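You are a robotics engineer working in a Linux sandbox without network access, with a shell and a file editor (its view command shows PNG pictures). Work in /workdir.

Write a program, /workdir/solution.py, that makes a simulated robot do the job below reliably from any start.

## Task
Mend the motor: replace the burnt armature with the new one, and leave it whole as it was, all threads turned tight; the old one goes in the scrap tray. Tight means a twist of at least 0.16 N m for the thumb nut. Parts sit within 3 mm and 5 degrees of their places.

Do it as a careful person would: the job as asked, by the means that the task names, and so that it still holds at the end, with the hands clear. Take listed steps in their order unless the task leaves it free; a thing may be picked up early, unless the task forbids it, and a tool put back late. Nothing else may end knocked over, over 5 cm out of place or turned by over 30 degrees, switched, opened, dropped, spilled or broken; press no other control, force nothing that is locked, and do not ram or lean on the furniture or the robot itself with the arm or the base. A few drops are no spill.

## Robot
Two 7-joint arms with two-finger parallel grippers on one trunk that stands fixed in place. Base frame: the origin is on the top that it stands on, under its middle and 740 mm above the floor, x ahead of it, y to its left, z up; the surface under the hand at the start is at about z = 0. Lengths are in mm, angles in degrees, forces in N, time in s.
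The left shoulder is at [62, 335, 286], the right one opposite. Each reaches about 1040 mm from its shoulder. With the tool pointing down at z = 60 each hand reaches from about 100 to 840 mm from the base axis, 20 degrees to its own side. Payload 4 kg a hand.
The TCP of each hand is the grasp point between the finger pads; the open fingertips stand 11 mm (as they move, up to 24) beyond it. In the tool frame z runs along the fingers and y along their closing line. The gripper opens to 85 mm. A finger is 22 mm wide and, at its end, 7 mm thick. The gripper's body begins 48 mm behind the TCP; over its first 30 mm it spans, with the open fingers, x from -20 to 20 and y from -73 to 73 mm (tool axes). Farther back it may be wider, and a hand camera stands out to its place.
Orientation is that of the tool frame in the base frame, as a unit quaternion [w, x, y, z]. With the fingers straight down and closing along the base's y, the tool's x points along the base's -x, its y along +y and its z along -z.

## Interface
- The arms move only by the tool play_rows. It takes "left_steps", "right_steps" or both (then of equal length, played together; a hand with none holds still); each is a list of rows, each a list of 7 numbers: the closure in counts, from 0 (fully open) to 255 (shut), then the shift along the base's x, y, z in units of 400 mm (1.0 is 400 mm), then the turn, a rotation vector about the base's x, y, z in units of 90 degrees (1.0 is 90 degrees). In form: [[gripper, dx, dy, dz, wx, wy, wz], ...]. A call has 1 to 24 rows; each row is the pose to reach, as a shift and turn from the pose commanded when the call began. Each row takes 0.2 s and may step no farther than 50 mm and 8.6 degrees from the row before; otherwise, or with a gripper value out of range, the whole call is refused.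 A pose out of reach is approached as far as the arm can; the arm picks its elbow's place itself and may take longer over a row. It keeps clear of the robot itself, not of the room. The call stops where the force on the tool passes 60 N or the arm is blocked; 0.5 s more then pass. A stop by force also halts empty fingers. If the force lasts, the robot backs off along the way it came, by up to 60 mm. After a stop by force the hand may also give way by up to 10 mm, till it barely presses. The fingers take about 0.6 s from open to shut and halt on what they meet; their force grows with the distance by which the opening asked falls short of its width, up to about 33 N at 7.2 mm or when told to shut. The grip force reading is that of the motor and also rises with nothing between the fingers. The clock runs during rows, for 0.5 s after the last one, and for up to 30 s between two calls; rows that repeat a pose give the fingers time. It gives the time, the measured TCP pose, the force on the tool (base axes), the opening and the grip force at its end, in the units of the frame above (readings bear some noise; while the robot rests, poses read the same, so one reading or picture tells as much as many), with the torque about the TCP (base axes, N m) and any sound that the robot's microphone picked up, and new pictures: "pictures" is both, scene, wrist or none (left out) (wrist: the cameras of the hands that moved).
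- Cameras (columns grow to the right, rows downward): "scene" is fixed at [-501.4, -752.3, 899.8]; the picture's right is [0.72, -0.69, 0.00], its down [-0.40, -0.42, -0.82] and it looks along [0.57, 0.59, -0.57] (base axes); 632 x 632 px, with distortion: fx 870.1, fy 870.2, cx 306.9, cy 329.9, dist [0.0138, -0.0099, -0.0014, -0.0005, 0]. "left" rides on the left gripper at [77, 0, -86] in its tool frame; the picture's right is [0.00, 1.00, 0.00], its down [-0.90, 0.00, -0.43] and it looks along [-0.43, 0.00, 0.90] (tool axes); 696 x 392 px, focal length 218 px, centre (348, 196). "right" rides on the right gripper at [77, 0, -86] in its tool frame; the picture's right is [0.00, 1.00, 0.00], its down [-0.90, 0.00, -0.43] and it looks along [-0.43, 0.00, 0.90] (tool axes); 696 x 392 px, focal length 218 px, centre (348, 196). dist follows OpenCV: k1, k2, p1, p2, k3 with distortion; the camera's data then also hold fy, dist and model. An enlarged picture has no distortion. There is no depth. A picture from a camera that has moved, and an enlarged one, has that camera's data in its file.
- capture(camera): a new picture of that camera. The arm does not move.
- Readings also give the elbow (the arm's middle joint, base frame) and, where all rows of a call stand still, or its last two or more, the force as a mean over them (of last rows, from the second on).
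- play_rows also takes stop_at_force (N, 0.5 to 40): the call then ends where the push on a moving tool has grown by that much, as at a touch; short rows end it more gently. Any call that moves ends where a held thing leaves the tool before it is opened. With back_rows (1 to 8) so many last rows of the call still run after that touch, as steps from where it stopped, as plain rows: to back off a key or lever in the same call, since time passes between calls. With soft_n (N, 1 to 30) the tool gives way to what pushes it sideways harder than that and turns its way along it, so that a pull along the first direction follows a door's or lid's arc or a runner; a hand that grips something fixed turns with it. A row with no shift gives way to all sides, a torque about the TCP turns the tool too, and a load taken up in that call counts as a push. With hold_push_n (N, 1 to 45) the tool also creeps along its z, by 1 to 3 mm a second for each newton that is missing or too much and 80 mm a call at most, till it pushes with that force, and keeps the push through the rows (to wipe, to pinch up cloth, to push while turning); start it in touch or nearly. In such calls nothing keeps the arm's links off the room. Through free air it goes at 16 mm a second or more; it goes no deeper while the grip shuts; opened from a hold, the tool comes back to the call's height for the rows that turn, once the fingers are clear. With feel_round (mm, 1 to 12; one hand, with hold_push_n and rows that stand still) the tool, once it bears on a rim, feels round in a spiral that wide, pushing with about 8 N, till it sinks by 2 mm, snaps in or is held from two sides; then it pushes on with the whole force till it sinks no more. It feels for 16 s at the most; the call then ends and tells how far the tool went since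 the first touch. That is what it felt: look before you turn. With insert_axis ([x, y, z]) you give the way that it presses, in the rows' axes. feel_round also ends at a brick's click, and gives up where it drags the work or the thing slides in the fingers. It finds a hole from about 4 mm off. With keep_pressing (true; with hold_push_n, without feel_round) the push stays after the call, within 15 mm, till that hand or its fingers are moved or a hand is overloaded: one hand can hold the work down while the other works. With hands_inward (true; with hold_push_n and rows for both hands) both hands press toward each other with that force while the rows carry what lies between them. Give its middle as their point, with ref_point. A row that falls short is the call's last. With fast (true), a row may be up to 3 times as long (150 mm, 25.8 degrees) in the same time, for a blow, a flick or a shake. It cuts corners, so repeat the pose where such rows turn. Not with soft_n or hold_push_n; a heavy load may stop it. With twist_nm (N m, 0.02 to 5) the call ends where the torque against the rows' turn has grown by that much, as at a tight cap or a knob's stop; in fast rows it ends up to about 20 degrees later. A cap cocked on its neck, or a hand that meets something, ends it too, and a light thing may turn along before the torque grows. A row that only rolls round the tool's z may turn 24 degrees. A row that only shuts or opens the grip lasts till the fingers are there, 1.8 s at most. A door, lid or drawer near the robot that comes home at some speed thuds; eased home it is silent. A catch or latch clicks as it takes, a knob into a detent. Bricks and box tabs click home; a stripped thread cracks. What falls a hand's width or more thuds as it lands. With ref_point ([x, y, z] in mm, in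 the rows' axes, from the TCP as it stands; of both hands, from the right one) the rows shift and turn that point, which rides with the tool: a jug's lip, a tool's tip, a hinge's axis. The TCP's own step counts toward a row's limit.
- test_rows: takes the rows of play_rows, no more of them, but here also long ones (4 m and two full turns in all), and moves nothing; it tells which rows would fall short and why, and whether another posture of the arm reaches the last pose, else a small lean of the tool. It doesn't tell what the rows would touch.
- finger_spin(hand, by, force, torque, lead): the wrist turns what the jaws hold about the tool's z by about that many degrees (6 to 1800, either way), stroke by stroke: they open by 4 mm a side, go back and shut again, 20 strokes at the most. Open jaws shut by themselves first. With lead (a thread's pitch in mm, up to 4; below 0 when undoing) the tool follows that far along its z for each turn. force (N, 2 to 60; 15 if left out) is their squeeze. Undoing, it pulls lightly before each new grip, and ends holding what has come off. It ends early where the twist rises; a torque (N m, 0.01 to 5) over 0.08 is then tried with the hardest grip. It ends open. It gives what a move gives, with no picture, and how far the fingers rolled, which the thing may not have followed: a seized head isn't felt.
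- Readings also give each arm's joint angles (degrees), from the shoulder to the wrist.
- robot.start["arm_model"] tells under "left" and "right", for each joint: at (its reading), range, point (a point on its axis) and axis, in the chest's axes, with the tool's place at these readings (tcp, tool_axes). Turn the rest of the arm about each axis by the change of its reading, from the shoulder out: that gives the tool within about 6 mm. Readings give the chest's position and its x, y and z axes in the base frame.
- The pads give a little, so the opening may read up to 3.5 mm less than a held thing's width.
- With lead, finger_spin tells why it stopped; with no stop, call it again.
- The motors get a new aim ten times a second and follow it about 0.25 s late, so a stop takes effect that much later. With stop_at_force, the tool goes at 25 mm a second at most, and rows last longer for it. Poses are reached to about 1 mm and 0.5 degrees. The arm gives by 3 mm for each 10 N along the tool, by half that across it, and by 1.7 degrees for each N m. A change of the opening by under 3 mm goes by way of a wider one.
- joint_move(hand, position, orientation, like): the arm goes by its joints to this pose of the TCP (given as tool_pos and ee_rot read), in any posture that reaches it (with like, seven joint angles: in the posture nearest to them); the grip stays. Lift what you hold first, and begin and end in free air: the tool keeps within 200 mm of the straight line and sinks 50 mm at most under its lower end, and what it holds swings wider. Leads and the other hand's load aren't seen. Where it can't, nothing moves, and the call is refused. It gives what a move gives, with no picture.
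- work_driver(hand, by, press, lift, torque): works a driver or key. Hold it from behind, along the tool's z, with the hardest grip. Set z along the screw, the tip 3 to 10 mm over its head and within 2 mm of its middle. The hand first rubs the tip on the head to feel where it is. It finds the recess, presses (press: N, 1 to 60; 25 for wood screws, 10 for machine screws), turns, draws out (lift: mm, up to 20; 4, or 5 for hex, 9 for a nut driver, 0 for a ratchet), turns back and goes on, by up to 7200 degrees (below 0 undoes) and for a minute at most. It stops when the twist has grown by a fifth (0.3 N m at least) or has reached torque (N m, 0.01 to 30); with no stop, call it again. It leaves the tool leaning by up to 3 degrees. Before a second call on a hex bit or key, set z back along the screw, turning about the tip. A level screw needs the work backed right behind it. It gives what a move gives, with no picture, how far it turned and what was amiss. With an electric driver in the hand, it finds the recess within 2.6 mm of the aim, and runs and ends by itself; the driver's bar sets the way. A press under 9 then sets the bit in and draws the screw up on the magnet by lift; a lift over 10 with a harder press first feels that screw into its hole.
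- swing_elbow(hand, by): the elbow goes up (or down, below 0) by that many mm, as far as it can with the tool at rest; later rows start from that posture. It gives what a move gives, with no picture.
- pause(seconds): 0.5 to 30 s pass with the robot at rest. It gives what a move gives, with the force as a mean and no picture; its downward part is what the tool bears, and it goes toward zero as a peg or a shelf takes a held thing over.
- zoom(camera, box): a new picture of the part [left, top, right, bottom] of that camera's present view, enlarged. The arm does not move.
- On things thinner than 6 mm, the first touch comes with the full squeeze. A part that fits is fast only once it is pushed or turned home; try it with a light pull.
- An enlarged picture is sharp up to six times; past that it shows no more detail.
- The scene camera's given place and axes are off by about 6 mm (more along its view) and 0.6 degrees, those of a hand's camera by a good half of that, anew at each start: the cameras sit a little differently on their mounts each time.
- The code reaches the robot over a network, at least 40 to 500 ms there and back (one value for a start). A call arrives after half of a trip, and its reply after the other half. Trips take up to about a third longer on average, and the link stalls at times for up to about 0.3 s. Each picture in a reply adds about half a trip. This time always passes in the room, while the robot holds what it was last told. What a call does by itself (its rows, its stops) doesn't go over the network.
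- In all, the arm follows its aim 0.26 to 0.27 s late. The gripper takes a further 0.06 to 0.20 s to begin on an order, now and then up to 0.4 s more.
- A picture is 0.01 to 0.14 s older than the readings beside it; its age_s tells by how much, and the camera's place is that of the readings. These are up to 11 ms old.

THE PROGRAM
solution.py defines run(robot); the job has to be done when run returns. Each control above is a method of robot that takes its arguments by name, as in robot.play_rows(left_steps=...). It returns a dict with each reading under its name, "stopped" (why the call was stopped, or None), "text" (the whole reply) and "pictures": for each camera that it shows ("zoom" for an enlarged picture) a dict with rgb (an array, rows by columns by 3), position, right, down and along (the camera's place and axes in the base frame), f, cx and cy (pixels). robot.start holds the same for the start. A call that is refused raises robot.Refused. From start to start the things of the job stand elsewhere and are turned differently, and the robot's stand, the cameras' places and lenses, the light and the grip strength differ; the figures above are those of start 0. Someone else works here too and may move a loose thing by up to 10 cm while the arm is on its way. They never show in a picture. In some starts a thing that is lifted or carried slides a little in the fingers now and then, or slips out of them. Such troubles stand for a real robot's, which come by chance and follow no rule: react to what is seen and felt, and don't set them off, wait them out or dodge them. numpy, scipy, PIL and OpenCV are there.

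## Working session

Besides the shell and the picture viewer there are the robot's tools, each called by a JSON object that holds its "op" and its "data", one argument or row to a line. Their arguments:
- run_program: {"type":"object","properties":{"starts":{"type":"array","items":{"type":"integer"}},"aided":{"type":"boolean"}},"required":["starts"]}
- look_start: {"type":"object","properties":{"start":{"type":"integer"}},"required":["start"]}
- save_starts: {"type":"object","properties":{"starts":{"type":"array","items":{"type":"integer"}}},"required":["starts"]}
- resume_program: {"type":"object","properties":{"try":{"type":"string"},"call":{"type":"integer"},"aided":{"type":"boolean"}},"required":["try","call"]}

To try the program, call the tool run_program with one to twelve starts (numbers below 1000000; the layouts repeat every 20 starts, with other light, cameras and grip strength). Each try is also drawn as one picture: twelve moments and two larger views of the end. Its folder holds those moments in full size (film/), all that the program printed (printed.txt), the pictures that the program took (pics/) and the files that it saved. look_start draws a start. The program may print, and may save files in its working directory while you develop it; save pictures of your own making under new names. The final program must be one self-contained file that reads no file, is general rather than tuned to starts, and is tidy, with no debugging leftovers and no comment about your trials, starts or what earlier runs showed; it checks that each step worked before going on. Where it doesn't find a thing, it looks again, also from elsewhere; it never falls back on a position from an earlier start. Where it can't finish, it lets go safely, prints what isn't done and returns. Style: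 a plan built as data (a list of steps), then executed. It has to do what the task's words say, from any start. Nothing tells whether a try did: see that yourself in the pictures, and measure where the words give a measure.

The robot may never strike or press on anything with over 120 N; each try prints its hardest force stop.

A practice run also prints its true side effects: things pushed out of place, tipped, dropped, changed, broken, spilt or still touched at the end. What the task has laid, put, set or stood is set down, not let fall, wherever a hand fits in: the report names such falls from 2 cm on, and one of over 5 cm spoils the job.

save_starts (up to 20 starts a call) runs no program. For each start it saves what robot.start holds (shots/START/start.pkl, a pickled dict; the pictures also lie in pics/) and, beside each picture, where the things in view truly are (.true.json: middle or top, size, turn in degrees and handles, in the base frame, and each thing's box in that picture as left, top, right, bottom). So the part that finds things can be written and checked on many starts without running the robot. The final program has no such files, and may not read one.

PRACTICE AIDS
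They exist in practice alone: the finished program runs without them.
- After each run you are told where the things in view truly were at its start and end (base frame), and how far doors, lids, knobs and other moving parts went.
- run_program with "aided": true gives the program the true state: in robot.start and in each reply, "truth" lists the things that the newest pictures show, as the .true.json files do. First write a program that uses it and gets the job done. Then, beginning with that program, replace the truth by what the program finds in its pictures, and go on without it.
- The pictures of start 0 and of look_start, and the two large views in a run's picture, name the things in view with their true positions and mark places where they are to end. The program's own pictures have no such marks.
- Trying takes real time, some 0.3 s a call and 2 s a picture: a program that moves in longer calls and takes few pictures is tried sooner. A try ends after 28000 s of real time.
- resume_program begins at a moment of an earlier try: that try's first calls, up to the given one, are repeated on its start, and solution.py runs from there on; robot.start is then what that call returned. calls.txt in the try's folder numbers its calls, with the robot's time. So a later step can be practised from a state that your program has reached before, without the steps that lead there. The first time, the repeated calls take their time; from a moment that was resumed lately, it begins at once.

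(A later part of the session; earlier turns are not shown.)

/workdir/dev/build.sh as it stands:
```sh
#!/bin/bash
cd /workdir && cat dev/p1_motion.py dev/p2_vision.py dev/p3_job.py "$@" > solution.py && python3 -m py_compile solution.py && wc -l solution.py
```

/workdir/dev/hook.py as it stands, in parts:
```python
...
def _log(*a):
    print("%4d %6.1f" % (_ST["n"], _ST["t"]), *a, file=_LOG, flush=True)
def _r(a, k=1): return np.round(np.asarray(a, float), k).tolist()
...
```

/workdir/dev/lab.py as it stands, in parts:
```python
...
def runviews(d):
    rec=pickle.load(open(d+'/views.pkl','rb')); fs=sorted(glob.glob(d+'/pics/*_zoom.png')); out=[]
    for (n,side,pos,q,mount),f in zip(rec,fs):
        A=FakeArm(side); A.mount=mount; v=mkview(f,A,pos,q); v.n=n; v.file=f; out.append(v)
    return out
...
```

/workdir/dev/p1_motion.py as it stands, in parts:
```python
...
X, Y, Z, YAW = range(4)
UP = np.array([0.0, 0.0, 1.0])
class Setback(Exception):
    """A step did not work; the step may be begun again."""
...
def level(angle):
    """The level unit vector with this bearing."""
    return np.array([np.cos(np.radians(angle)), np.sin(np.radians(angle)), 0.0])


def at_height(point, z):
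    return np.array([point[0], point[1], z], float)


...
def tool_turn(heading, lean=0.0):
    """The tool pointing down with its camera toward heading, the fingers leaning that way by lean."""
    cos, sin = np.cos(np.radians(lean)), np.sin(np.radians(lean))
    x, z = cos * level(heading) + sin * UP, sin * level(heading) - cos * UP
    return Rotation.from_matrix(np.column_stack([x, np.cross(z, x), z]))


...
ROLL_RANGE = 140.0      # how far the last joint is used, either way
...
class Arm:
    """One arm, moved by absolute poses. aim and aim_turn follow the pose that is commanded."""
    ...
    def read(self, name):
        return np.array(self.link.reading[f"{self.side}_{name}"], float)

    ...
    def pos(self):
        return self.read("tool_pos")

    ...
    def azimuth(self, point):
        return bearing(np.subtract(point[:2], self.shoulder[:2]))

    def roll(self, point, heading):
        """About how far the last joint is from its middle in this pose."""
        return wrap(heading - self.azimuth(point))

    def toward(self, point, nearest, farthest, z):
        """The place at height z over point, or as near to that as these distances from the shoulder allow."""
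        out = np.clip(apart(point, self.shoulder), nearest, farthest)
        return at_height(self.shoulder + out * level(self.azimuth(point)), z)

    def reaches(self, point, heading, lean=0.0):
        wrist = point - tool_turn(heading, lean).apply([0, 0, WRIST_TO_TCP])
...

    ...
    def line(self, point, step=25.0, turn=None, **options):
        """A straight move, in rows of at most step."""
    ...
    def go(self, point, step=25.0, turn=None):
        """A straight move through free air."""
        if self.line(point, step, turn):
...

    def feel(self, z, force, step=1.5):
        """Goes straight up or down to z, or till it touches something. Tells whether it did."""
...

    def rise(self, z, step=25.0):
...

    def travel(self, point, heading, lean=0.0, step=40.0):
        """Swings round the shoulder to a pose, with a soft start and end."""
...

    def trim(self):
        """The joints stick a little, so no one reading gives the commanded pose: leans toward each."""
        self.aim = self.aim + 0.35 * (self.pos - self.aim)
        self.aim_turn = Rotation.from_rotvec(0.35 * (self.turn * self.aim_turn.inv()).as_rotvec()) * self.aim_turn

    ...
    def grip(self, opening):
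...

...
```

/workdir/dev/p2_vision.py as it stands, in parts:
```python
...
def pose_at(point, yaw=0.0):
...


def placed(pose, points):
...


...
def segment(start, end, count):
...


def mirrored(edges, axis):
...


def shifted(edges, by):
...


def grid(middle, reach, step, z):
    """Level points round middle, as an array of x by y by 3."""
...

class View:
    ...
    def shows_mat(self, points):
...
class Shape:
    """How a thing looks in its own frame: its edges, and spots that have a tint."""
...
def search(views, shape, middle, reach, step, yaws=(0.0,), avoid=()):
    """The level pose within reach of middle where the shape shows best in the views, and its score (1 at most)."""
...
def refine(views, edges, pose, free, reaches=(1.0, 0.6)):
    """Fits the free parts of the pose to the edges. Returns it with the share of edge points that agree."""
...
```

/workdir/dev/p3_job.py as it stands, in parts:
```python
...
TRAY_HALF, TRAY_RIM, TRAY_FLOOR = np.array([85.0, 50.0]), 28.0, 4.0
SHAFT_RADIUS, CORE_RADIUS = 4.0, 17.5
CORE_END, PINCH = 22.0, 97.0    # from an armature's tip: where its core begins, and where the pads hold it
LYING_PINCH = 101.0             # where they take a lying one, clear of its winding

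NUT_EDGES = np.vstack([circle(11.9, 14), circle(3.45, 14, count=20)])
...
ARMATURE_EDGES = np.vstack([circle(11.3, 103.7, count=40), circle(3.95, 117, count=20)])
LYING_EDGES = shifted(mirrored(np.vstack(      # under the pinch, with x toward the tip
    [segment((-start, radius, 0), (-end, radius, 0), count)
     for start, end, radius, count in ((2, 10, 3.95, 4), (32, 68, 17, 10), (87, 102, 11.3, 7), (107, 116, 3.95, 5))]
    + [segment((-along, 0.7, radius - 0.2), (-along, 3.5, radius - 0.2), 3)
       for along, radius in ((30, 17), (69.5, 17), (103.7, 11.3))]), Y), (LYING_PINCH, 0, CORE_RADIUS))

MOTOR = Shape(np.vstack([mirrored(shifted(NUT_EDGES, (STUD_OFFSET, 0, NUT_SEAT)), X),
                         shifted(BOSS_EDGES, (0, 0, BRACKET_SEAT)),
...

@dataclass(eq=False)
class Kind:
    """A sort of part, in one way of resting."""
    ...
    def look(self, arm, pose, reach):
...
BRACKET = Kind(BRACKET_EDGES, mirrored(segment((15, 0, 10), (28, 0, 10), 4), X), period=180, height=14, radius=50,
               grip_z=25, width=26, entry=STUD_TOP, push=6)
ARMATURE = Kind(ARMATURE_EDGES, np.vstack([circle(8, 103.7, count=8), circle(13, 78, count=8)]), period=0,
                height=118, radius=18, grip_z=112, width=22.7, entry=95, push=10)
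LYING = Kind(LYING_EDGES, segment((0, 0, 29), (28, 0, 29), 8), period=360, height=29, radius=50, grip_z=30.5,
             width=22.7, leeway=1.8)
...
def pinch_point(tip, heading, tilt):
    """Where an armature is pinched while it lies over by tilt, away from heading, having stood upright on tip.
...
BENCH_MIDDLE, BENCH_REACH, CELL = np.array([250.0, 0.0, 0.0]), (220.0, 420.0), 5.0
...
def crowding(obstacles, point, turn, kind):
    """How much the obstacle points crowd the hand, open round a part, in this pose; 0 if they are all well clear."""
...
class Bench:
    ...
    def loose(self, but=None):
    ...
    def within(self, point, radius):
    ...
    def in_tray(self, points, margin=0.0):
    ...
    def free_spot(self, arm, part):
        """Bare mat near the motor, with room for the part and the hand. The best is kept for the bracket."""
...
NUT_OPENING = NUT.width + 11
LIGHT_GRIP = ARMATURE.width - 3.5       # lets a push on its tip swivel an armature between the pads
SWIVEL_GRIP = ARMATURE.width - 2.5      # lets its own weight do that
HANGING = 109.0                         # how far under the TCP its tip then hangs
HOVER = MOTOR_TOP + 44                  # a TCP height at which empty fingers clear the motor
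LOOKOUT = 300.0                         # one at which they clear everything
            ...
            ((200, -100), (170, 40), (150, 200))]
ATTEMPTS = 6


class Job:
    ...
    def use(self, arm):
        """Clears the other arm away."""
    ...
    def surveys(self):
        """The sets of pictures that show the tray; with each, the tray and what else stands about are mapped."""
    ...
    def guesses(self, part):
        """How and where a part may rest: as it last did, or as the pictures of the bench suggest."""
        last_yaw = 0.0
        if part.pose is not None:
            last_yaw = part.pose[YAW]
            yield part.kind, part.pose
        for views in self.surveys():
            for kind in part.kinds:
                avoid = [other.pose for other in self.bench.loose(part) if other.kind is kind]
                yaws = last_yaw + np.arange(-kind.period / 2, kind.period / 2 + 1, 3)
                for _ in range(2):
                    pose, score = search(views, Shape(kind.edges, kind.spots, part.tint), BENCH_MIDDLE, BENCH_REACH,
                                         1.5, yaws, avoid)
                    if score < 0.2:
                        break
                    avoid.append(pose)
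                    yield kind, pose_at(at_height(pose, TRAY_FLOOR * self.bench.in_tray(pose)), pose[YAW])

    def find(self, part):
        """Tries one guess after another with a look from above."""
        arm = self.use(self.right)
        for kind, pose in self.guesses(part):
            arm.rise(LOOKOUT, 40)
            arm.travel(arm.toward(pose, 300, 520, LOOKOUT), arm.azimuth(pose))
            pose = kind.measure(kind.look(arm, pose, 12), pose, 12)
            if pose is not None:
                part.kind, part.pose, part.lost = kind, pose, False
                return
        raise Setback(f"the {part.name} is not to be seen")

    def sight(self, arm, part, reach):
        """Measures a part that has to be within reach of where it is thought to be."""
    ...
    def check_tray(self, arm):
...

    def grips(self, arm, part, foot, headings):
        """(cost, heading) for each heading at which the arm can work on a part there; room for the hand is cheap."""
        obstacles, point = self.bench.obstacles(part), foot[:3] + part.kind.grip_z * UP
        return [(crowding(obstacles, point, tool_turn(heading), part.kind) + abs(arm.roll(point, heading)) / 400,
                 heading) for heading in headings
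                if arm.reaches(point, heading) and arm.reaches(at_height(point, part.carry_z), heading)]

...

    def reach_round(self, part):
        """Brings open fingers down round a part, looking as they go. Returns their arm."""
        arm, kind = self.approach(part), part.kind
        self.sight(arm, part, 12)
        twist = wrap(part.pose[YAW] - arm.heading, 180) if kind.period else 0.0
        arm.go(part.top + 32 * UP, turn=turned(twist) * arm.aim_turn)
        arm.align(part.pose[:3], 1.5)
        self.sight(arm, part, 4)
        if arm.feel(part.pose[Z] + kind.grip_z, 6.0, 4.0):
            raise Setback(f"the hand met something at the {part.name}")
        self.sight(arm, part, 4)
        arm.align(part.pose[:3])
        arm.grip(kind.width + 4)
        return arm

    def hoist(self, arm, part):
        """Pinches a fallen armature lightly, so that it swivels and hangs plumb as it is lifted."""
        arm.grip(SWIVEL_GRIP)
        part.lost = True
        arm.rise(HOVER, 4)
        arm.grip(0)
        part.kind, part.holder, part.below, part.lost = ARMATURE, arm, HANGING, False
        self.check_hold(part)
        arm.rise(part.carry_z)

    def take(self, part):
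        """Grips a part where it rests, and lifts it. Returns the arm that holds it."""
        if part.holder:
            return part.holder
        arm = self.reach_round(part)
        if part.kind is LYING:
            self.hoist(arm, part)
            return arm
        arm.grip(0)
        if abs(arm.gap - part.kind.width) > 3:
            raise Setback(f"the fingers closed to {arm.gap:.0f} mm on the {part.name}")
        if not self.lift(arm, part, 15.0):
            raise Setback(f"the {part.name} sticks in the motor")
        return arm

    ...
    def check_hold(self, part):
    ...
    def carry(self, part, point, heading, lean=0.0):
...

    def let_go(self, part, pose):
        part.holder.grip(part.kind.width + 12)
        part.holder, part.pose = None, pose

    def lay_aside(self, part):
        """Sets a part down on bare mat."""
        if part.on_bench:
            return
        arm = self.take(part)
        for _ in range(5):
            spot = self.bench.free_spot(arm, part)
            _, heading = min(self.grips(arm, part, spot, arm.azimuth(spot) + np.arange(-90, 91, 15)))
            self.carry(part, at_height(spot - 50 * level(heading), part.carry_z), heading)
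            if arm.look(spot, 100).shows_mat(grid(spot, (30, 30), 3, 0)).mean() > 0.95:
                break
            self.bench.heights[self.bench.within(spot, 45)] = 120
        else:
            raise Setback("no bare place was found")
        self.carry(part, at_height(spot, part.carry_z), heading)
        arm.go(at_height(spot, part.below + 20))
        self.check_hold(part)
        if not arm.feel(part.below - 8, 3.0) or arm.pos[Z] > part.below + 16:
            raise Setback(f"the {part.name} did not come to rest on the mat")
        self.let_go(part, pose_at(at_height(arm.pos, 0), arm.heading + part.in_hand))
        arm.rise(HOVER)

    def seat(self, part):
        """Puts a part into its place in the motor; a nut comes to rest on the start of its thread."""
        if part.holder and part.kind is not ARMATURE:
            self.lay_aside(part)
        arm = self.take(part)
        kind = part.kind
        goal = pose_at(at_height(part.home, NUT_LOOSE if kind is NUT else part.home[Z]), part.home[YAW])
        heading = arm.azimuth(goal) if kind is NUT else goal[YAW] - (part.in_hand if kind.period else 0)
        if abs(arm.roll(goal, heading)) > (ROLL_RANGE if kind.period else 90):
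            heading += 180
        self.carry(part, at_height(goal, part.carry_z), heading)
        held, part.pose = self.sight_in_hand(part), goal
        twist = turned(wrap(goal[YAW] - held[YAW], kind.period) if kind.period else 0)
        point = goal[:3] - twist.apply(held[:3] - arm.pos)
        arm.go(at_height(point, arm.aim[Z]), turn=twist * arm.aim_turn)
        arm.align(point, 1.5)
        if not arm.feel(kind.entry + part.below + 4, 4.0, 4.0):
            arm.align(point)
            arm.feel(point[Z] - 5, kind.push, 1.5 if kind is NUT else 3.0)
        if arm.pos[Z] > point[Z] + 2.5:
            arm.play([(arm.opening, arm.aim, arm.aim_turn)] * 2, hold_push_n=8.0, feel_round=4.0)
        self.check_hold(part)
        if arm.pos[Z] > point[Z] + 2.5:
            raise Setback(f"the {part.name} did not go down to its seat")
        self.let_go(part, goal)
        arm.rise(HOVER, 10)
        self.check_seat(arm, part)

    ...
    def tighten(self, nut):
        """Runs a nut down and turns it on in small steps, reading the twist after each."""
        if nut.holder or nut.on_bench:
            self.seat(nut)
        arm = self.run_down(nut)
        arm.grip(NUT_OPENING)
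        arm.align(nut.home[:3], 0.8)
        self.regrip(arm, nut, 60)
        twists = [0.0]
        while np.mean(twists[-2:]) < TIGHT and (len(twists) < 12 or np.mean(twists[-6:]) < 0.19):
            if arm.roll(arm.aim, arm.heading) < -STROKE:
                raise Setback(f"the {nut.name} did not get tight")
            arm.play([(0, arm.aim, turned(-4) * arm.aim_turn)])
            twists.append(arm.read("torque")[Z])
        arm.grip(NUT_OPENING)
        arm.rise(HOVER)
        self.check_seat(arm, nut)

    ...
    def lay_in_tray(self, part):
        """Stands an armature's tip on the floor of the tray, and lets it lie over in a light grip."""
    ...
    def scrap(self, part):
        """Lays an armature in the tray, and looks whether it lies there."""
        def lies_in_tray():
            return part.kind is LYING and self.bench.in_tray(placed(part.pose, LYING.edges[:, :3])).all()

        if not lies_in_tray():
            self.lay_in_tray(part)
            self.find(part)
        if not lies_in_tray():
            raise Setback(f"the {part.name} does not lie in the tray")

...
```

```bash
cd /workdir && python3 - <<'EOF'
p='dev/p3_job.py'; s=open(p).read()
def rep(a,b,n=1):
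    global s
    assert s.count(a)>=1, a
    s=s.replace(a,b)
rep('''LYING_PINCH = 101.0             # where they take a lying one, clear of its winding
''','''CORE_MIDDLE = 52.0              # where they take a lying one
''')
a=s.index("LYING_EDGES = shifted("); b=s.index("MOTOR = Shape(")
s=s[:a]+'''LYING_EDGES = shifted(mirrored(np.vstack(      # round the middle of its core, with x toward the tip
    [segment((-start, radius, 0), (-end, radius, 0), count)
     for start, end, radius, count in ((2, 12, 3.8, 4), (37, 68, 17, 10), (88, 102, 11, 7), (107, 116, 3.8, 4))]
    + [segment((-along, 0.7, radius - 0.2), (-along, 4.5, radius - 0.4), 4)
       for along, radius in ((34.5, 17), (69.5, 17), (103.7, 11))]), Y), (CORE_MIDDLE, 0, CORE_RADIUS))

'''+s[b:]
a=s.index("LYING = Kind("); b=s.index("@dataclass(eq=False)\nclass Part")
s=s[:a]+'''LYING = Kind(LYING_EDGES, np.vstack([segment((-49, 0, 29), (-22, 0, 29), 6), segment((21, 0, 31), (28, 0, 31), 2)]),
             period=360, height=35, radius=60, grip_z=30.5, width=34.5, leeway=1.8)


'''+s[b:]
rep('''LIGHT_GRIP = ARMATURE.width - 3.5       # lets a push on its tip swivel an armature between the pads
SWIVEL_GRIP = ARMATURE.width - 2.5      # lets its own weight do that
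HANGING = 109.0                         # how far under the TCP its tip then hangs
''','''LIGHT_GRIP = ARMATURE.width - 3.5       # lets an armature swivel between the pads
''')
a=s.index("    def grips(self, arm, part, foot, headings):"); b=s.index("    def reach_round(self, part):")
s=s[:a]+'''    def grips(self, arm, part, foot, headings, lean=0.0):
        """(cost, heading) for each heading at which the arm can work on a part there; room for the hand is cheap."""
        obstacles, point = self.bench.obstacles(part), foot[:3] + part.kind.grip_z * UP
        return [(crowding(obstacles, point, tool_turn(heading, lean), part.kind) + abs(arm.roll(point, heading)) / 400,
                 heading) for heading in headings
                if arm.reaches(point, heading, lean) and arm.reaches(at_height(point, part.carry_z), heading)]

    def roomy_heading(self, arm, part, foot, headings, lean=0.0):
        choices = self.grips(arm, part, foot, headings, lean)
        if not choices:
            raise Setback(f"the place for the {part.name} is out of reach")
        return min(choices)[1]

    def approach(self, part):
        """Brings the better placed hand over a part. What is in the motor is gripped across the studs' line."""
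        headings = part.pose[YAW] + np.arange(0, 360, part.kind.period or (15 if part.on_bench else 180))
        choices = []
        for arm in (self.right, self.left):
            for cost, heading in self.grips(arm, part, part.pose, headings):
                if part.kind is BRACKET:
                    cost += 2 * (abs(arm.roll(part.home, heading + part.home[YAW] - part.pose[YAW])) > ROLL_RANGE)
                if arm is self.left:
                    cost += 1000 if part is self.bench.burnt else 1
                choices.append((cost, heading, arm))
        if not choices:
            raise Setback(f"the {part.name} is out of reach")
        _, heading, arm = min(choices, key=lambda choice: choice[0])
        self.use(arm).rise(HOVER)
        arm.opening = part.kind.width + 16
        arm.travel(at_height(part.pose, HOVER), heading)
        return arm

'''+s[b:]
a=s.index("    def hoist(self, arm, part):"); b=s.index("    def take(self, part):")
s=s[:a]+s[b:]
rep('''        if part.kind is LYING:
            self.hoist(arm, part)
            return arm
''','')
a=s.index("    def lay_aside(self, part):"); b=s.index("    def seat(self, part):")
s=s[:a]+'''    def set_down(self, part, spot):
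        """Lowers a part from over the spot till it rests there, and lets go."""
        arm = part.holder
        arm.go(spot + (part.below + 20) * UP)
        self.check_hold(part)
        if not arm.feel(spot[Z] + part.below - 8, 3.0) or arm.pos[Z] > spot[Z] + part.below + 16:
            raise Setback(f"the {part.name} did not come to rest")
        self.let_go(part, pose_at(at_height(arm.pos, spot[Z]), arm.heading + part.in_hand))
        arm.rise(HOVER)

    def lay_aside(self, part, lean=0.0):
        """Sets a part down on bare mat, where a hand with this lean has room."""
        if part.on_bench:
            return
        arm = self.take(part)
        for _ in range(5):
            spot = self.bench.free_spot(arm, part)
            heading = self.roomy_heading(arm, part, spot, arm.azimuth(spot) + SIDEWAYS, lean)
            self.carry(part, at_height(spot - 50 * level(heading), part.carry_z), heading)
            if arm.look(spot, 100).shows_mat(grid(spot, (30, 30), 3, 0)).mean() > 0.95:
                self.carry(part, at_height(spot, part.carry_z), heading)
                return self.set_down(part, spot)
            self.bench.heights[self.bench.within(spot, 45)] = 120
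        raise Setback("no bare place was found")

    def stand_up(self, part):
        """Takes a fallen armature with the hand leaning one way, and stands it with the hand leaning the other."""
        arm, lean, beyond = self.take(part), 45.0, [0, 0, LYING.grip_z - CORE_RADIUS]
        self.lay_aside(part, lean)
        self.sight(arm, part, 12)
        foot, turn = part.pose[:3], tool_turn(part.pose[YAW], lean)
        point = foot + CORE_RADIUS * UP - turn.apply(beyond)
        arm.go(at_height(point, HOVER), turn=turn)
        arm.go(point + 30 * UP)
        if arm.feel(point[Z], 6.0, 4.0):
            raise Setback(f"the hand met something at the {part.name}")
        arm.grip(0)
        part.lost = True
        arm.rise(HOVER)
        arm.travel(at_height(foot, HOVER), self.roomy_heading(arm, part, foot, arm.azimuth(foot) + SIDEWAYS, -lean), -lean)
        arm.go(foot + (CORE_MIDDLE + 30) * UP)
        if arm.gap < LYING.width - 5 or not arm.feel(foot[Z] + CORE_MIDDLE, 3.0):
            raise Setback(f"the {part.name} did not come to stand")
        self.let_go(arm, part, pose_at(at_height(arm.pos + arm.turn.apply(beyond), foot[Z])))
        part.kind, part.lost = ARMATURE, False
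        arm.withdraw(70)

'''+s[b:]
rep('''    def let_go(self, part, pose):
        part.holder.grip(part.kind.width + 12)''','''    def let_go(self, arm, part, pose):
        arm.grip(part.kind.width + 12)''')
s=s.replace("self.let_go(part, ","self.let_go(arm, part, ")
rep('''        if part.holder and part.kind is not ARMATURE:
            self.lay_aside(part)
''','''        if part.kind is LYING:
            self.stand_up(part)
        elif part.holder:
            self.lay_aside(part)
''')
rep('''        self.let_go(arm, part, pose_at(pinch_point(tip, heading, 90) - CORE_RADIUS * UP, heading))
        part.kind = LYING
        arm.go(arm.aim - arm.aim_turn.apply([0, 0, 50]), 10)
        arm.rise(220)
        arm.travel(arm.toward(arm.aim, 260, 520, 260), heading)
''','''        self.let_go(arm, part, pose_at(placed(pose_at(pinch_point(tip, heading, 90), heading),
                                              [PINCH - CORE_MIDDLE, 0, -CORE_RADIUS]), heading))
        part.kind = LYING
        arm.withdraw(50)

    def lift_into_tray(self, part):
        """Takes an armature that has fallen over to the tray as it lies."""
        arm, tray = self.take(part), self.bench.tray
        heading = self.roomy_heading(arm, part, tray, tray[YAW] + np.array([0, 180]))
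        self.carry(part, at_height(tray, part.carry_z), heading)
        self.check_tray(arm)
        self.set_down(part, at_height(tray, TRAY_FLOOR))
''')
rep('''            self.lay_in_tray(part)
            self.find(part)''','''            (self.lift_into_tray if part.kind is LYING else self.lay_in_tray)(part)
            self.find(part)''')
rep('''                arm.grip(NUT_OPENING)
            arm.rise(HOVER, 10)

    def recover''','''                arm.grip(max(arm.gap + 11, NUT_OPENING))
            arm.rise(HOVER, 10)

    def recover''')
rep('''ATTEMPTS = 6
''','''SIDEWAYS = np.arange(-105, 106, 15)     # the rolls of the wrist that are tried for setting a part down
ATTEMPTS = 6
''')
open(p,'w').write(s)
p='dev/p1_motion.py'; s=open(p).read()
rep('''    def trim(self):''','''    def withdraw(self, length):
        """Draws a leaning hand back along its fingers, then up, and sets it upright."""
        self.go(self.aim - self.aim_turn.apply([0, 0, length]), 10)
        self.rise(220)
        self.travel(self.toward(self.aim, 260, 520, 260), self.heading)

    def trim(self):''')
open(p,'w').write(s)
EOF
cat > /tmp/h.py <<'EOF'
import sys; sys.path.insert(0,'/workdir/dev')
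from lab import *
d='/workdir/runs/024_start69'
vs={v.n:v for v in runviews(d)}
for n,p in ((277,(364.87,-183.13,0,143.68)),(279,(364.87,-183.13,0,143.68)),(281,(365,-183.1,0,143.6)),(283,(364.5,-183.5,0,143.4)),(335,(270.6,-267.4,0,21)),(340,(270.6,-267.4,0,21)),(344,(270.6,-267.4,0,21))):
    q=pose_at(placed(np.array(p),[49,0,0]),p[3])
    pose,_=search([vs[n]],Shape(LYING_EDGES),q,(8,8),0.5,q[3]+np.arange(-9,9,1.5))
    print(n,q,*refine([vs[n]],LYING_EDGES,pose,(X,Y,YAW),(2.3,1.8)))
views=[vs[n] for n in (269,271,273)]
for kind in (LYING,ARMATURE):
    av=[]
    for k in range(3):
        p,s=search(views,Shape(kind.edges,kind.spots,warm),BENCH_MIDDLE,BENCH_REACH,1.5,np.arange(-kind.period/2,kind.period/2+1,3),av); av.append(p); print(p,s)
EOF
time python3 /tmp/h.py
```

```text
277 [ 325.39 -154.11    0.    143.68] [ 326.11 -154.28    0.    142.84] 0.8378378378378378
279 [ 325.39 -154.11    0.    143.68] [ 325.33 -154.08    0.    143.71] 0.8918918918918919
281 [ 325.56 -154.02    0.    143.6 ] [ 325.51 -153.8     0.    143.6 ] 0.8918918918918919
283 [ 325.16 -154.28    0.    143.4 ] [ 325.27 -153.86    0.    143.54] 0.5945945945945946
335 [ 316.35 -249.84    0.     21.  ] [ 315.79 -251.55    0.     21.61] 0.9324324324324325
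340 [ 316.35 -249.84    0.     21.  ] [ 316.33 -250.06    0.     21.82] 0.8108108108108109
344 [ 316.35 -249.84    0.     21.  ] [ 316.66 -249.63    0.     21.11] 0.7297297297297297
[ 325.  -154.5    0.   144. ] 0.7300989031791687
[235.  241.5   0.    3. ] 0.4594842493534088
[310. 246.   0.   3.] 0.34912654757499695
[224.5 232.5   0.    0. ] 0.21310874819755554
[226.  247.5   0.    0. ] 0.1886427253484726
[ 250. -222.    0.    0.] 0.17845410108566284
real	0m11.353s
user	0m11.056s
sys	0m0.704s
```

```bash
cd /workdir && python3 - <<'EOF'
p='dev/p3_job.py'; s=open(p).read()
a=s.index("        for views in self.surveys():\n            for kind in part.kinds:"); b=s.index("    def find(self, part):")
s=s[:a]+'''        for views in self.surveys():
            found = []
            for kind in part.kinds:
                avoid = [other.pose for other in self.bench.loose(part) if other.kind is kind]
                yaws = last_yaw + np.arange(-kind.period / 2, kind.period / 2 + 1, 3)
                for _ in range(2):
                    pose, score = search(views, Shape(kind.edges, kind.spots, part.tint), BENCH_MIDDLE, BENCH_REACH,
                                         1.5, yaws, avoid)
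                    avoid.append(pose)
                    found.append((score, kind, pose))
            for score, kind, pose in sorted(found, key=lambda guess: -guess[0]):
                if score > 0.2:
                    yield kind, pose_at(at_height(pose, TRAY_FLOOR * self.bench.in_tray(pose)), pose[YAW])

'''+s[b:]
open(p,'w').write(s)
EOF
cat > dev/t_slip.py <<'EOF'

import random as _rnd
_SL = {"at": None, "done": set(), "rng": None, "what": ""}
_lift0 = Job.lift
def _lift(self, arm, part, pull):
    if _SL["rng"] is None: _SL["rng"] = _rnd.Random(str(self.link.robot.start["left_tool_pos"]))
    key = (part.name, part.pose[Z] > 10)
    if key not in _SL["done"] and _SL["rng"].random() < _P:
        _SL["at"] = _ST["t"] + _SL["rng"].uniform(2.0, 8.0); _SL["what"] = key; _SL["part"] = part
    return _lift0(self, arm, part, pull)
Job.lift = _lift
_P = 0.6
_play0 = Arm.play
def _play(self, poses, **o):
    if _SL["at"] is not None and _SL["part"].holder is not self and _SL["part"].holder is None: _SL["at"] = None
    if _SL["at"] is not None and _SL["part"].holder is self and poses[0][0] == 0:
        t, before = _ST["t"] + 0.4, self.aim
        for i, (g, p, q) in enumerate(poses[:24]):
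            t += max(0.2, np.linalg.norm(p - before) / 25 if "stop_at_force" in o else 0); before = p
            if t > _SL["at"]:
                poses = list(poses) + [poses[-1]] * max(0, i + 5 - len(poses))
                poses = [(_SL["part"].kind.width + 9 if i <= k < i + 3 else g, p, q) for k, (g, p, q) in enumerate(poses)]
                _SL["at"] = None; _SL["done"].add(_SL["what"])
                _log("## SLIP", _SL["what"], _r(p))
                try: return _play0(self, poses, **o)
                finally:
                    self.opening = 0
                    self.link.robot.pause(seconds=1.0)
                    tr = self.link.robot.capture(camera=self.side).get("truth", []) + self.link.robot.capture(camera="scene").get("truth", [])
                    nm = _SL["what"][0].split()[-1] if "nut" in _SL["what"][0] else _SL["what"][0]
                    print("SLIP", _SL["what"], _r(p, 0), sorted({(tuple(int(v) for v in t["centre"]), t["tilt"]) for t in tr if nm in t["name"] and "centre" in t}))
    return _play0(self, poses, **o)
Arm.play = _play
EOF
dev/build.sh dev/hook.py dev/t_slip.py
```

```text
1300 solution.py
```

{"op": "run_program", "data": {
  "starts": [60,62,64,65,66,67,68,71],
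  "aided": true
}}

```text
start 60: the program ran to its end; ended at 940 s after 451 calls; force stops 0; side effects: mr burnt was dropped, not set down; mr armature was dropped, not set down; picture: runs/026_start60/film.png
truly, at the start (base frame, mm): new armature middle [124.0, -171.0, 59.0], turned 141.0 degrees; end bracket middle [200.0, -60.0, 129.0], turned -90.0 degrees; thumb nut middle [200.0, -24.0, 139.0], turned -90.0 degrees; thumb nut middle [200.0, -96.0, 139.0], turned -90.0 degrees; burnt armature middle [200.0, -60.0, 75.0], turned -90.0 degrees; scrap tray top [188.0, 103.0, 4.0], turned 69.0 degrees; motor leaflet middle [511.0, -104.0, 133.0], turned -88.0 degrees; drill motor middle [350.0, 305.0, 53.0], turned 90.0 degrees; planet carrier middle [270.0, 265.0, 28.0], turned 140.0 degrees; scrap tray middle [188.0, 103.0, 14.0], turned 69.0 degrees; wooden armature block middle [210.0, -215.0, 14.0], turned -90.0 degrees; planet carrier middle [190.0, 265.0, 28.0], turned 115.0 degrees; wooden parts board middle [270.0, 305.0, 28.0], turned -90.0 degrees; thrust washer middle [270.0, 345.0, 27.0], turned 90.0 degrees; output spindle middle [190.0, 345.0, 43.0], turned 90.0 degrees
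truly, at the end (base frame, mm): new armature middle [200.0, -60.0, 75.0], turned 168.0 degrees; end bracket middle [306.0, -270.0, 7.0], turned -77.0 degrees; thumb nut middle [325.0, 140.0, 7.0], turned 125.0 degrees; thumb nut middle [315.0, 47.0, 7.0], turned -119.0 degrees; burnt armature middle [195.0, 98.0, 21.0], turned 68.0 degrees; scrap tray top [188.0, 103.0, 4.0], turned 69.0 degrees; gearbox leaflet middle [549.0, 480.0, 133.0], turned -90.0 degrees; drill motor middle [350.0, 305.0, 53.0], turned 90.0 degrees; thrust washer middle [270.0, 345.0, 27.0], turned 90.0 degrees; motor leaflet middle [511.0, -104.0, 133.0], turned -88.0 degrees; planet carrier middle [270.0, 265.0, 28.0], turned 140.0 degrees; wooden parts board middle [270.0, 305.0, 28.0], turned -90.0 degrees; output spindle middle [190.0, 345.0, 43.0], turned 90.0 degrees
SLIP ('burnt armature', np.True_) [200.0, -32.0, 274.0] [((369, 29, 17), 90)]
put the burnt armature in the tray: the burnt armature has slipped out of the fingers
SLIP ('new armature', np.False_) [200.0, -61.0, 274.0] [((200, -60, 75), 0)]
put the new armature in: the new armature has slipped out of the fingers
SLIP ('new armature', np.True_) [200.0, -60.0, 274.0] [((200, -60, 75), 0)]
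put the new armature in: the new armature has slipped out of the fingers
SLIP ('end bracket', np.False_) [201.0, -60.0, 157.0] [((199, -61, 129), 1)]
put the end bracket on: the end bracket did not go down to its seat
put the end bracket on: the end bracket has slipped out of the fingers
put the end bracket on: the end bracket is not to be seen
put the end bracket on: the end bracket is not to be seen
put the end bracket on: the end bracket is not to be seen
put the end bracket on: the end bracket is not to be seen
Not done: put the end bracket on; set the first nut on its stud; tighten the first nut; set the second nut on its stud; tighten the second nut; take the hands away

start 62: the program ran to its end; ended at 761 s after 381 calls; force stops 1, the hardest at 60 N; side effects: mr armature was dropped, not set down; mr bracket was dropped, not set down; mr burnt was dropped, not set down; picture: runs/026_start62/film.png
truly, at the start (base frame, mm): new armature middle [190.0, -197.0, 59.0], turned 88.0 degrees; end bracket middle [200.0, 40.0, 129.0], turned -90.0 degrees; thumb nut middle [200.0, 76.0, 139.0], turned -90.0 degrees; thumb nut middle [200.0, 4.0, 139.0], turned -90.0 degrees; burnt armature middle [200.0, 40.0, 75.0], turned -90.0 degrees; scrap tray top [286.0, 190.0, 4.0], turned -104.0 degrees; motor leaflet middle [534.0, 35.0, 133.0], turned -98.0 degrees; drill motor middle [350.0, 405.0, 53.0], turned 90.0 degrees; scrap tray middle [286.0, 190.0, 14.0], turned -104.0 degrees; planet carrier middle [270.0, 365.0, 28.0], turned 140.0 degrees; wooden armature block middle [210.0, -115.0, 14.0], turned -90.0 degrees; wooden parts board middle [270.0, 405.0, 28.0], turned -90.0 degrees; gearbox leaflet middle [548.0, 580.0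, 133.0], turned -90.0 degrees; thrust washer middle [270.0, 445.0, 27.0], turned 90.0 degrees; planet carrier middle [190.0, 365.0, 28.0], turned 115.0 degrees
truly, at the end (base frame, mm): new armature middle [200.0, 40.0, 75.0], turned 95.0 degrees; end bracket middle [266.0, 1.0, 7.0], turned -110.0 degrees; thumb nut middle [309.0, -140.0, 7.0], turned 106.0 degrees; thumb nut middle [340.0, 41.0, 7.0], turned 26.0 degrees; burnt armature middle [278.0, 183.0, 21.0], turned 77.0 degrees; scrap tray top [286.0, 190.0, 4.0], turned -104.0 degrees; drill motor middle [350.0, 405.0, 53.0], turned 90.0 degrees; gearbox leaflet middle [548.0, 580.0, 133.0], turned -90.0 degrees; planet carrier middle [270.0, 365.0, 28.0], turned 140.0 degrees; thrust washer middle [270.0, 445.0, 27.0], turned 90.0 degrees; wooden parts board middle [270.0, 405.0, 28.0], turned -90.0 degrees; output spindle middle [190.0, 445.0, 43.0], turned 90.0 degrees; planet carrier middle [190.0, 365.0, 28.0], turned 115.0 degrees
SLIP ('second nut', np.True_) [202.0, 73.0, 190.0] [((200, 76, 145), 0), ((340, 41, 7), 0)]
lay the second nut aside: the second nut has slipped out of the fingers
SLIP ('burnt armature', np.True_) [200.0, 42.0, 274.0] [((200, 40, 75), 0)]
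put the burnt armature in the tray: the burnt armature has slipped out of the fingers
SLIP ('new armature', np.False_) [200.0, 40.0, 254.0] [((200, 40, 75), 0)]
put the new armature in: the new armature has slipped out of the fingers
SLIP ('new armature', np.True_) [200.0, 40.0, 233.0] [((200, 40, 75), 0)]
put the new armature in: the new armature has slipped out of the fingers
SLIP ('end bracket', np.False_) [265.0, 0.0, 187.0] [((266, 1, 7), 0)]
put the end bracket on: the end bracket has slipped out of the fingers
put the end bracket on: the right hand met something on its way
put the end bracket on: the hand met something at the end bracket
put the end bracket on: the hand met something at the end bracket
put the end bracket on: the hand met something at the end bracket
put the end bracket on: the hand met something at the end bracket
Not done: put the end bracket on; set the first nut on its stud; tighten the first nut; set the second nut on its stud; tighten the second nut; take the hands away

start 64: the program ran to its end; ended at 675 s after 295 calls; force stops 0; side effects: mr armature is still touched; picture: runs/026_start64/film.png
truly, at the start (base frame, mm): new armature middle [110.0, -174.0, 59.0], turned -144.0 degrees; end bracket middle [200.0, 40.0, 129.0], turned -90.0 degrees; thumb nut middle [200.0, 76.0, 139.0], turned -90.0 degrees; thumb nut middle [200.0, 4.0, 139.0], turned -90.0 degrees; burnt armature middle [200.0, 40.0, 75.0], turned -90.0 degrees; scrap tray top [289.0, 182.0, 4.0], turned -53.0 degrees; motor leaflet middle [545.0, 77.0, 133.0], turned -97.0 degrees; drill motor middle [350.0, 405.0, 53.0], turned 90.0 degrees; scrap tray middle [289.0, 182.0, 14.0], turned -53.0 degrees; planet carrier middle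 [270.0, 365.0, 28.0], turned 140.0 degrees; wooden parts board middle [270.0, 405.0, 28.0], turned -90.0 degrees; planet carrier middle [190.0, 365.0, 28.0], turned 115.0 degrees; thrust washer middle [270.0, 445.0, 27.0], turned 90.0 degrees; output spindle middle [190.0, 445.0, 43.0], turned 90.0 degrees
truly, at the end (base frame, mm): new armature middle [63.0, 6.0, 17.0], turned -158.0 degrees; end bracket middle [306.0, -65.0, 7.0], turned -133.0 degrees; thumb nut middle [339.0, 81.0, 7.0], turned 63.0 degrees; thumb nut middle [259.0, 23.0, 7.0], turned 105.0 degrees; burnt armature middle [291.0, 173.0, 21.0], turned 138.0 degrees; scrap tray top [289.0, 182.0, 4.0], turned -53.0 degrees; drill motor middle [350.0, 405.0, 53.0], turned 90.0 degrees; gearbox leaflet middle [548.0, 580.0, 133.0], turned -90.0 degrees; planet carrier middle [270.0, 365.0, 28.0], turned 140.0 degrees; thrust washer middle [270.0, 445.0, 27.0], turned 90.0 degrees; wooden parts board middle [270.0, 405.0, 28.0], turned -90.0 degrees; output spindle middle [190.0, 445.0, 43.0], turned 90.0 degrees; motor leaflet middle [545.0, 77.0, 133.0], turned -97.0 degrees; planet carrier middle [190.0, 365.0, 28.0], turned 115.0 degrees
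SLIP ('first nut', np.True_) [259.0, 22.0, 190.0] [((200, 76, 139), 0), ((259, 23, 7), 0)]
lay the first nut aside: the first nut has slipped out of the fingers
SLIP ('second nut', np.True_) [340.0, 80.0, 166.0] [((259, 23, 7), 0), ((339, 81, 7), 0)]
lay the second nut aside: the second nut has slipped out of the fingers
SLIP ('end bracket', np.True_) [200.0, 39.0, 187.0] [((200, 40, 129), 0)]
lay the end bracket aside: the end bracket has slipped out of the fingers
SLIP ('burnt armature', np.True_) [200.0, 40.0, 233.0] [((200, 40, 75), 0)]
put the burnt armature in the tray: the burnt armature has slipped out of the fingers
SLIP ('new armature', np.False_) [199.0, 31.0, 274.0] [((63, 6, 17), 90)]
put the new armature in: the new armature has slipped out of the fingers
put the new armature in: the new armature is not where it was
put the new armature in: the new armature is not where it was
put the new armature in: the new armature is not where it was
put the new armature in: the new armature is not where it was
put the new armature in: the new armature is not where it was
Not done: put the new armature in; put the end bracket on; set the first nut on its stud; tighten the first nut; set the second nut on its stud; tighten the second nut; take the hands away

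start 65: the program ran to its end; ended at 684 s after 322 calls; force stops 0; side effects: none; picture: runs/026_start65/film.png
truly, at the start (base frame, mm): new armature middle [191.0, -181.0, 59.0], turned -5.0 degrees; end bracket middle [200.0, 40.0, 129.0], turned -90.0 degrees; thumb nut middle [200.0, 76.0, 139.0], turned -90.0 degrees; thumb nut middle [200.0, 4.0, 139.0], turned -90.0 degrees; burnt armature middle [200.0, 40.0, 75.0], turned -90.0 degrees; scrap tray top [221.0, 236.0, 4.0], turned -77.0 degrees; motor leaflet middle [544.0, 97.0, 133.0], turned -96.0 degrees; wooden armature block middle [210.0, -115.0, 14.0], turned -90.0 degrees; scrap tray middle [221.0, 236.0, 14.0], turned -77.0 degrees; drill motor middle [350.0, 405.0, 53.0], turned 90.0 degrees; planet carrier middle [270.0, 365.0, 28.0], turned 140.0 degrees; planet carrier middle [190.0, 365.0, 28.0], turned 115.0 degrees
truly, at the end (base frame, mm): new armature middle [191.0, -181.0, 59.0], turned -5.0 degrees; end bracket middle [398.0, 82.0, 13.0], turned -8.0 degrees; thumb nut middle [305.0, -119.0, 7.0], turned -48.0 degrees; thumb nut middle [305.0, -65.0, 7.0], turned 3.0 degrees; burnt armature middle [200.0, 40.0, 75.0], turned -90.0 degrees; scrap tray top [221.0, 236.0, 4.0], turned -77.0 degrees; drill motor middle [350.0, 405.0, 53.0], turned 90.0 degrees; gearbox leaflet middle [548.0, 580.0, 133.0], turned -90.0 degrees; planet carrier middle [270.0, 365.0, 28.0], turned 140.0 degrees; thrust washer middle [270.0, 445.0, 27.0], turned 90.0 degrees; wooden parts board middle [270.0, 405.0, 28.0], turned -90.0 degrees; output spindle middle [190.0, 445.0, 43.0], turned 90.0 degrees; motor leaflet middle [544.0, 97.0, 133.0], turned -96.0 degrees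; planet carrier middle [190.0, 365.0, 28.0], turned 115.0 degrees
SLIP ('end bracket', np.True_) [209.0, 43.0, 187.0] [((398, 82, 13), 90)]
lay the end bracket aside: the end bracket has slipped out of the fingers
lay the end bracket aside: the end bracket is not to be seen
lay the end bracket aside: the end bracket is not to be seen
lay the end bracket aside: the end bracket is not to be seen
lay the end bracket aside: the end bracket is not to be seen
lay the end bracket aside: the end bracket is not to be seen
Not done: lay the end bracket aside; look at the new armature again; look over the bench; put the burnt armature in the tray; put the new armature in; put the end bracket on; set the first nut on its stud; tighten the first nut; set the second nut on its stud; tighten the second nut; take the hands away

start 66: the program ran to its end; ended at 910 s after 452 calls; force stops 0; side effects: none; picture: runs/026_start66/film.png
truly, at the start (base frame, mm): new armature middle [237.0, -160.0, 59.0], turned 71.0 degrees; end bracket middle [200.0, 90.0, 129.0], turned -90.0 degrees; thumb nut middle [200.0, 126.0, 139.0], turned -90.0 degrees; thumb nut middle [200.0, 54.0, 139.0], turned -90.0 degrees; burnt armature middle [200.0, 90.0, 75.0], turned -90.0 degrees; scrap tray top [230.0, 264.0, 4.0], turned -61.0 degrees; motor leaflet middle [495.0, -24.0, 133.0], turned -106.0 degrees; drill motor middle [350.0, 455.0, 53.0], turned 90.0 degrees; gearbox leaflet middle [548.0, 630.0, 133.0], turned -90.0 degrees; planet carrier middle [270.0, 415.0, 28.0], turned 140.0 degrees; thrust washer middle [270.0, 495.0, 27.0], turned 90.0 degrees; wooden parts board middle [270.0, 455.0, 28.0], turned -90.0 degrees; output spindle middle [190.0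, 495.0, 43.0], turned 90.0 degrees; wooden armature block middle [210.0, -65.0, 14.0], turned -90.0 degrees; planet carrier middle [190.0, 415.0, 28.0], turned 115.0 degrees; scrap tray middle [230.0, 264.0, 14.0], turned -61.0 degrees
truly, at the end (base frame, mm): new armature middle [200.0, 90.0, 75.0], turned 117.0 degrees; end bracket middle [332.0, 159.0, 13.0], turned -124.0 degrees; thumb nut middle [317.0, 10.0, 7.0], turned 24.0 degrees; thumb nut middle [288.0, -31.0, 7.0], turned -6.0 degrees; burnt armature middle [222.0, 255.0, 21.0], turned 120.0 degrees; scrap tray top [230.0, 264.0, 4.0], turned -61.0 degrees; drill motor middle [350.0, 455.0, 53.0], turned 90.0 degrees; gearbox leaflet middle [548.0, 630.0, 133.0], turned -90.0 degrees; planet carrier middle [270.0, 415.0, 28.0], turned 140.0 degrees; thrust washer middle [270.0, 495.0, 27.0], turned 90.0 degrees; wooden parts board middle [270.0, 455.0, 28.0], turned -90.0 degrees; output spindle middle [190.0, 495.0, 43.0], turned 90.0 degrees; planet carrier middle [190.0, 415.0, 28.0], turned 115.0 degrees
SLIP ('end bracket', np.True_) [334.0, 155.0, 164.0] [((336, 160, 7), 0)]
lay the end bracket aside: the end bracket has slipped out of the fingers
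SLIP ('burnt armature', np.True_) [200.0, 90.0, 254.0] [((200, 90, 75), 0)]
put the burnt armature in the tray: the burnt armature has slipped out of the fingers
put the end bracket on: what the right hand held has slipped out
put the end bracket on: the end bracket is not to be seen
put the end bracket on: the end bracket is not to be seen
put the end bracket on: the end bracket is not to be seen
put the end bracket on: the end bracket is not to be seen
put the end bracket on: the end bracket is not to be seen
Not done: put the end bracket on; set the first nut on its stud; tighten the first nut; set the second nut on its stud; tighten the second nut; take the hands away

start 67: the program ran to its end; ended at 922 s after 450 calls; force stops 0; side effects: none; picture: runs/026_start67/film.png
truly, at the start (base frame, mm): new armature middle [296.0, -142.0, 59.0], turned -45.0 degrees; end bracket middle [200.0, 40.0, 129.0], turned -90.0 degrees; thumb nut middle [200.0, 76.0, 139.0], turned -90.0 degrees; thumb nut middle [200.0, 4.0, 139.0], turned -90.0 degrees; burnt armature middle [200.0, 40.0, 75.0], turned -90.0 degrees; scrap tray top [225.0, 220.0, 4.0], turned -89.0 degrees; motor leaflet middle [552.0, 56.0, 133.0], turned -87.0 degrees; drill motor middle [350.0, 405.0, 53.0], turned 90.0 degrees; wooden armature block middle [210.0, -115.0, 14.0], turned -90.0 degrees; planet carrier middle [270.0, 365.0, 28.0], turned 140.0 degrees; scrap tray middle [225.0, 220.0, 14.0], turned -89.0 degrees; wooden parts board middle [270.0, 405.0, 28.0], turned -90.0 degrees; planet carrier middle [190.0, 365.0, 28.0], turned 115.0 degrees; thrust washer middle [270.0, 445.0, 27.0], turned 90.0 degrees; output spindle middle [190.0, 445.0, 43.0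], turned 90.0 degrees
truly, at the end (base frame, mm): new armature middle [296.0, -142.0, 59.0], turned -45.0 degrees; end bracket middle [328.0, -15.0, 7.0], turned -128.0 degrees; thumb nut middle [317.0, -210.0, 7.0], turned -12.0 degrees; thumb nut middle [335.0, 104.0, 7.0], turned 14.0 degrees; burnt armature middle [200.0, 42.0, 90.0], turned -38.0 degrees; scrap tray top [225.0, 220.0, 4.0], turned -89.0 degrees; drill motor middle [350.0, 405.0, 53.0], turned 90.0 degrees; gearbox leaflet middle [549.0, 580.0, 133.0], turned -90.0 degrees; planet carrier middle [270.0, 365.0, 28.0], turned 140.0 degrees; thrust washer middle [270.0, 445.0, 27.0], turned 90.0 degrees; wooden parts board middle [270.0, 405.0, 28.0], turned -90.0 degrees; output spindle middle [190.0, 445.0, 43.0], turned 90.0 degrees; planet carrier middle [190.0, 365.0, 28.0], turned 115.0 degrees
SLIP ('second nut', np.True_) [318.0, -210.0, 190.0] [((317, -210, 7), 0), ((335, 104, 7), 0)]
lay the second nut aside: the second nut has slipped out of the fingers
SLIP ('end bracket', np.True_) [329.0, -14.0, 187.0] [((328, -15, 7), 0)]
lay the end bracket aside: the end bracket has slipped out of the fingers
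SLIP ('burnt armature', np.True_) [202.0, 58.0, 274.0] [((200, 42, 90), 8)]
put the burnt armature in the tray: the burnt armature has slipped out of the fingers
put the burnt armature in the tray: the burnt armature is not to be seen
put the burnt armature in the tray: the burnt armature is not to be seen
put the burnt armature in the tray: the burnt armature is not to be seen
put the burnt armature in the tray: the burnt armature is not to be seen
put the burnt armature in the tray: the burnt armature is not to be seen
Not done: put the burnt armature in the tray; put the new armature in; put the end bracket on; set the first nut on its stud; tighten the first nut; set the second nut on its stud; tighten the second nut; take the hands away

start 68: the program ran to its end; ended at 841 s after 433 calls; force stops 0; side effects: none; picture: runs/026_start68/film.png
truly, at the start (base frame, mm): new armature middle [136.0, -11.0, 59.0], turned 57.0 degrees; end bracket middle [200.0, -10.0, 129.0], turned -90.0 degrees; thumb nut middle [200.0, 26.0, 139.0], turned -90.0 degrees; thumb nut middle [200.0, -46.0, 139.0], turned -90.0 degrees; burnt armature middle [200.0, -10.0, 75.0], turned -90.0 degrees; scrap tray top [213.0, 165.0, 4.0], turned -82.0 degrees; motor leaflet middle [542.0, -18.0, 133.0], turned -83.0 degrees; drill motor middle [350.0, 355.0, 53.0], turned 90.0 degrees; planet carrier middle [270.0, 315.0, 28.0], turned 140.0 degrees; scrap tray middle [213.0, 165.0, 14.0], turned -82.0 degrees; wooden parts board middle [270.0, 355.0, 28.0], turned -90.0 degrees; thrust washer middle [270.0, 395.0, 27.0], turned 90.0 degrees; wooden armature block middle [210.0, -165.0, 14.0], turned -90.0 degrees; gearbox leaflet middle [549.0, 530.0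, 133.0], turned -90.0 degrees
truly, at the end (base frame, mm): new armature middle [200.0, -10.0, 75.0], turned 140.0 degrees; end bracket middle [200.0, -9.0, 129.0], turned -90.0 degrees; thumb nut middle [331.0, 66.0, 7.0], turned 27.0 degrees; thumb nut middle [200.0, -46.0, 145.0], turned 90.0 degrees; burnt armature middle [209.0, 162.0, 21.0], turned 98.0 degrees; scrap tray top [213.0, 165.0, 4.0], turned -82.0 degrees; gearbox leaflet middle [549.0, 530.0, 133.0], turned -90.0 degrees; drill motor middle [350.0, 355.0, 53.0], turned 90.0 degrees; thrust washer middle [270.0, 395.0, 27.0], turned 90.0 degrees; planet carrier middle [270.0, 315.0, 28.0], turned 140.0 degrees; wooden parts board middle [270.0, 355.0, 28.0], turned -90.0 degrees; output spindle middle [190.0, 395.0, 43.0], turned 90.0 degrees
SLIP ('first nut', np.True_) [275.0, 1.0, 190.0] [((200, 26, 139), 0), ((275, 3, 7), 0)]
lay the first nut aside: the first nut has slipped out of the fingers
SLIP ('burnt armature', np.True_) [200.0, -6.0, 274.0] [((200, -10, 75), 0)]
put the burnt armature in the tray: the burnt armature has slipped out of the fingers
SLIP ('new armature', np.False_) [137.0, -11.0, 274.0] [((137, -12, 59), 0)]
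put the new armature in: the new armature has slipped out of the fingers
SLIP ('end bracket', np.False_) [200.0, -10.0, 179.0] [((200, -10, 129), 0)]
put the end bracket on: the end bracket has slipped out of the fingers
SLIP ('end bracket', np.True_) [201.0, -10.0, 183.0] [((201, -10, 129), 0)]
put the end bracket on: the end bracket has slipped out of the fingers
SLIP ('first nut', np.False_) [200.0, -46.0, 190.0] [((200, -46, 145), 0), ((331, 66, 7), 0)]
set the first nut on its stud: the first nut has slipped out of the fingers
set the first nut on its stud: the first nut sticks in the motor
set the first nut on its stud: the first nut sticks in the motor
set the first nut on its stud: the first nut sticks in the motor
set the first nut on its stud: the first nut sticks in the motor
set the first nut on its stud: the first nut sticks in the motor
Not done: set the first nut on its stud; tighten the first nut; set the second nut on its stud; tighten the second nut; take the hands away

start 71: the program ran to its end; ended at 347 s after 141 calls; force stops 0; side effects: none; picture: runs/026_start71/film.png
truly, at the start (base frame, mm): new armature middle [142.0, -79.0, 59.0], turned -144.0 degrees; end bracket middle [200.0, -60.0, 129.0], turned -90.0 degrees; thumb nut middle [200.0, -24.0, 139.0], turned -90.0 degrees; thumb nut middle [200.0, -96.0, 139.0], turned -90.0 degrees; burnt armature middle [200.0, -60.0, 75.0], turned -90.0 degrees; scrap tray top [132.0, 119.0, 4.0], turned -75.0 degrees; motor leaflet middle [481.0, -169.0, 133.0], turned -79.0 degrees; wooden armature block middle [210.0, -215.0, 14.0], turned -90.0 degrees; drill motor middle [350.0, 305.0, 53.0], turned 90.0 degrees; planet carrier middle [270.0, 265.0, 28.0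], turned 140.0 degrees
truly, at the end (base frame, mm): new armature middle [142.0, -79.0, 59.0], turned -144.0 degrees; end bracket middle [200.0, -60.0, 129.0], turned -90.0 degrees; thumb nut middle [200.0, -24.0, 139.0], turned -90.0 degrees; thumb nut middle [199.0, -93.0, 146.0], turned -92.0 degrees; burnt armature middle [200.0, -60.0, 75.0], turned -90.0 degrees; scrap tray top [132.0, 119.0, 4.0], turned -75.0 degrees; gearbox leaflet middle [549.0, 480.0, 133.0], turned -90.0 degrees; drill motor middle [350.0, 305.0, 53.0], turned 90.0 degrees; motor leaflet middle [481.0, -169.0, 133.0], turned -79.0 degrees; thrust washer middle [270.0, 345.0, 27.0], turned 90.0 degrees; planet carrier middle [270.0, 265.0, 28.0], turned 140.0 degrees; wooden parts board middle [270.0, 305.0, 28.0], turned -90.0 degrees; ring gear middle [335.0, 605.0, 22.0], turned 90.0 degrees; output spindle middle [190.0, 345.0, 43.0], turned 90.0 degrees
SLIP ('first nut', np.True_) [204.0, -92.0, 190.0] [((199, -93, 146), 33), ((200, -24, 139), 0)]
lay the first nut aside: the first nut has slipped out of the fingers
lay the first nut aside: the first nut is not where it was
lay the first nut aside: the first nut is not where it was
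lay the first nut aside: the first nut is not to be seen
lay the first nut aside: the first nut is not where it was
lay the first nut aside: the first nut is not where it was
Not done: lay the first nut aside; unscrew the second nut; lay the second nut aside; lay the end bracket aside; look at the new armature again; look over the bench; put the burnt armature in the tray; put the new armature in; put the end bracket on; set the first nut on its stud; tighten the first nut; set the second nut on its stud; tighten the second nut; take the hands away
```

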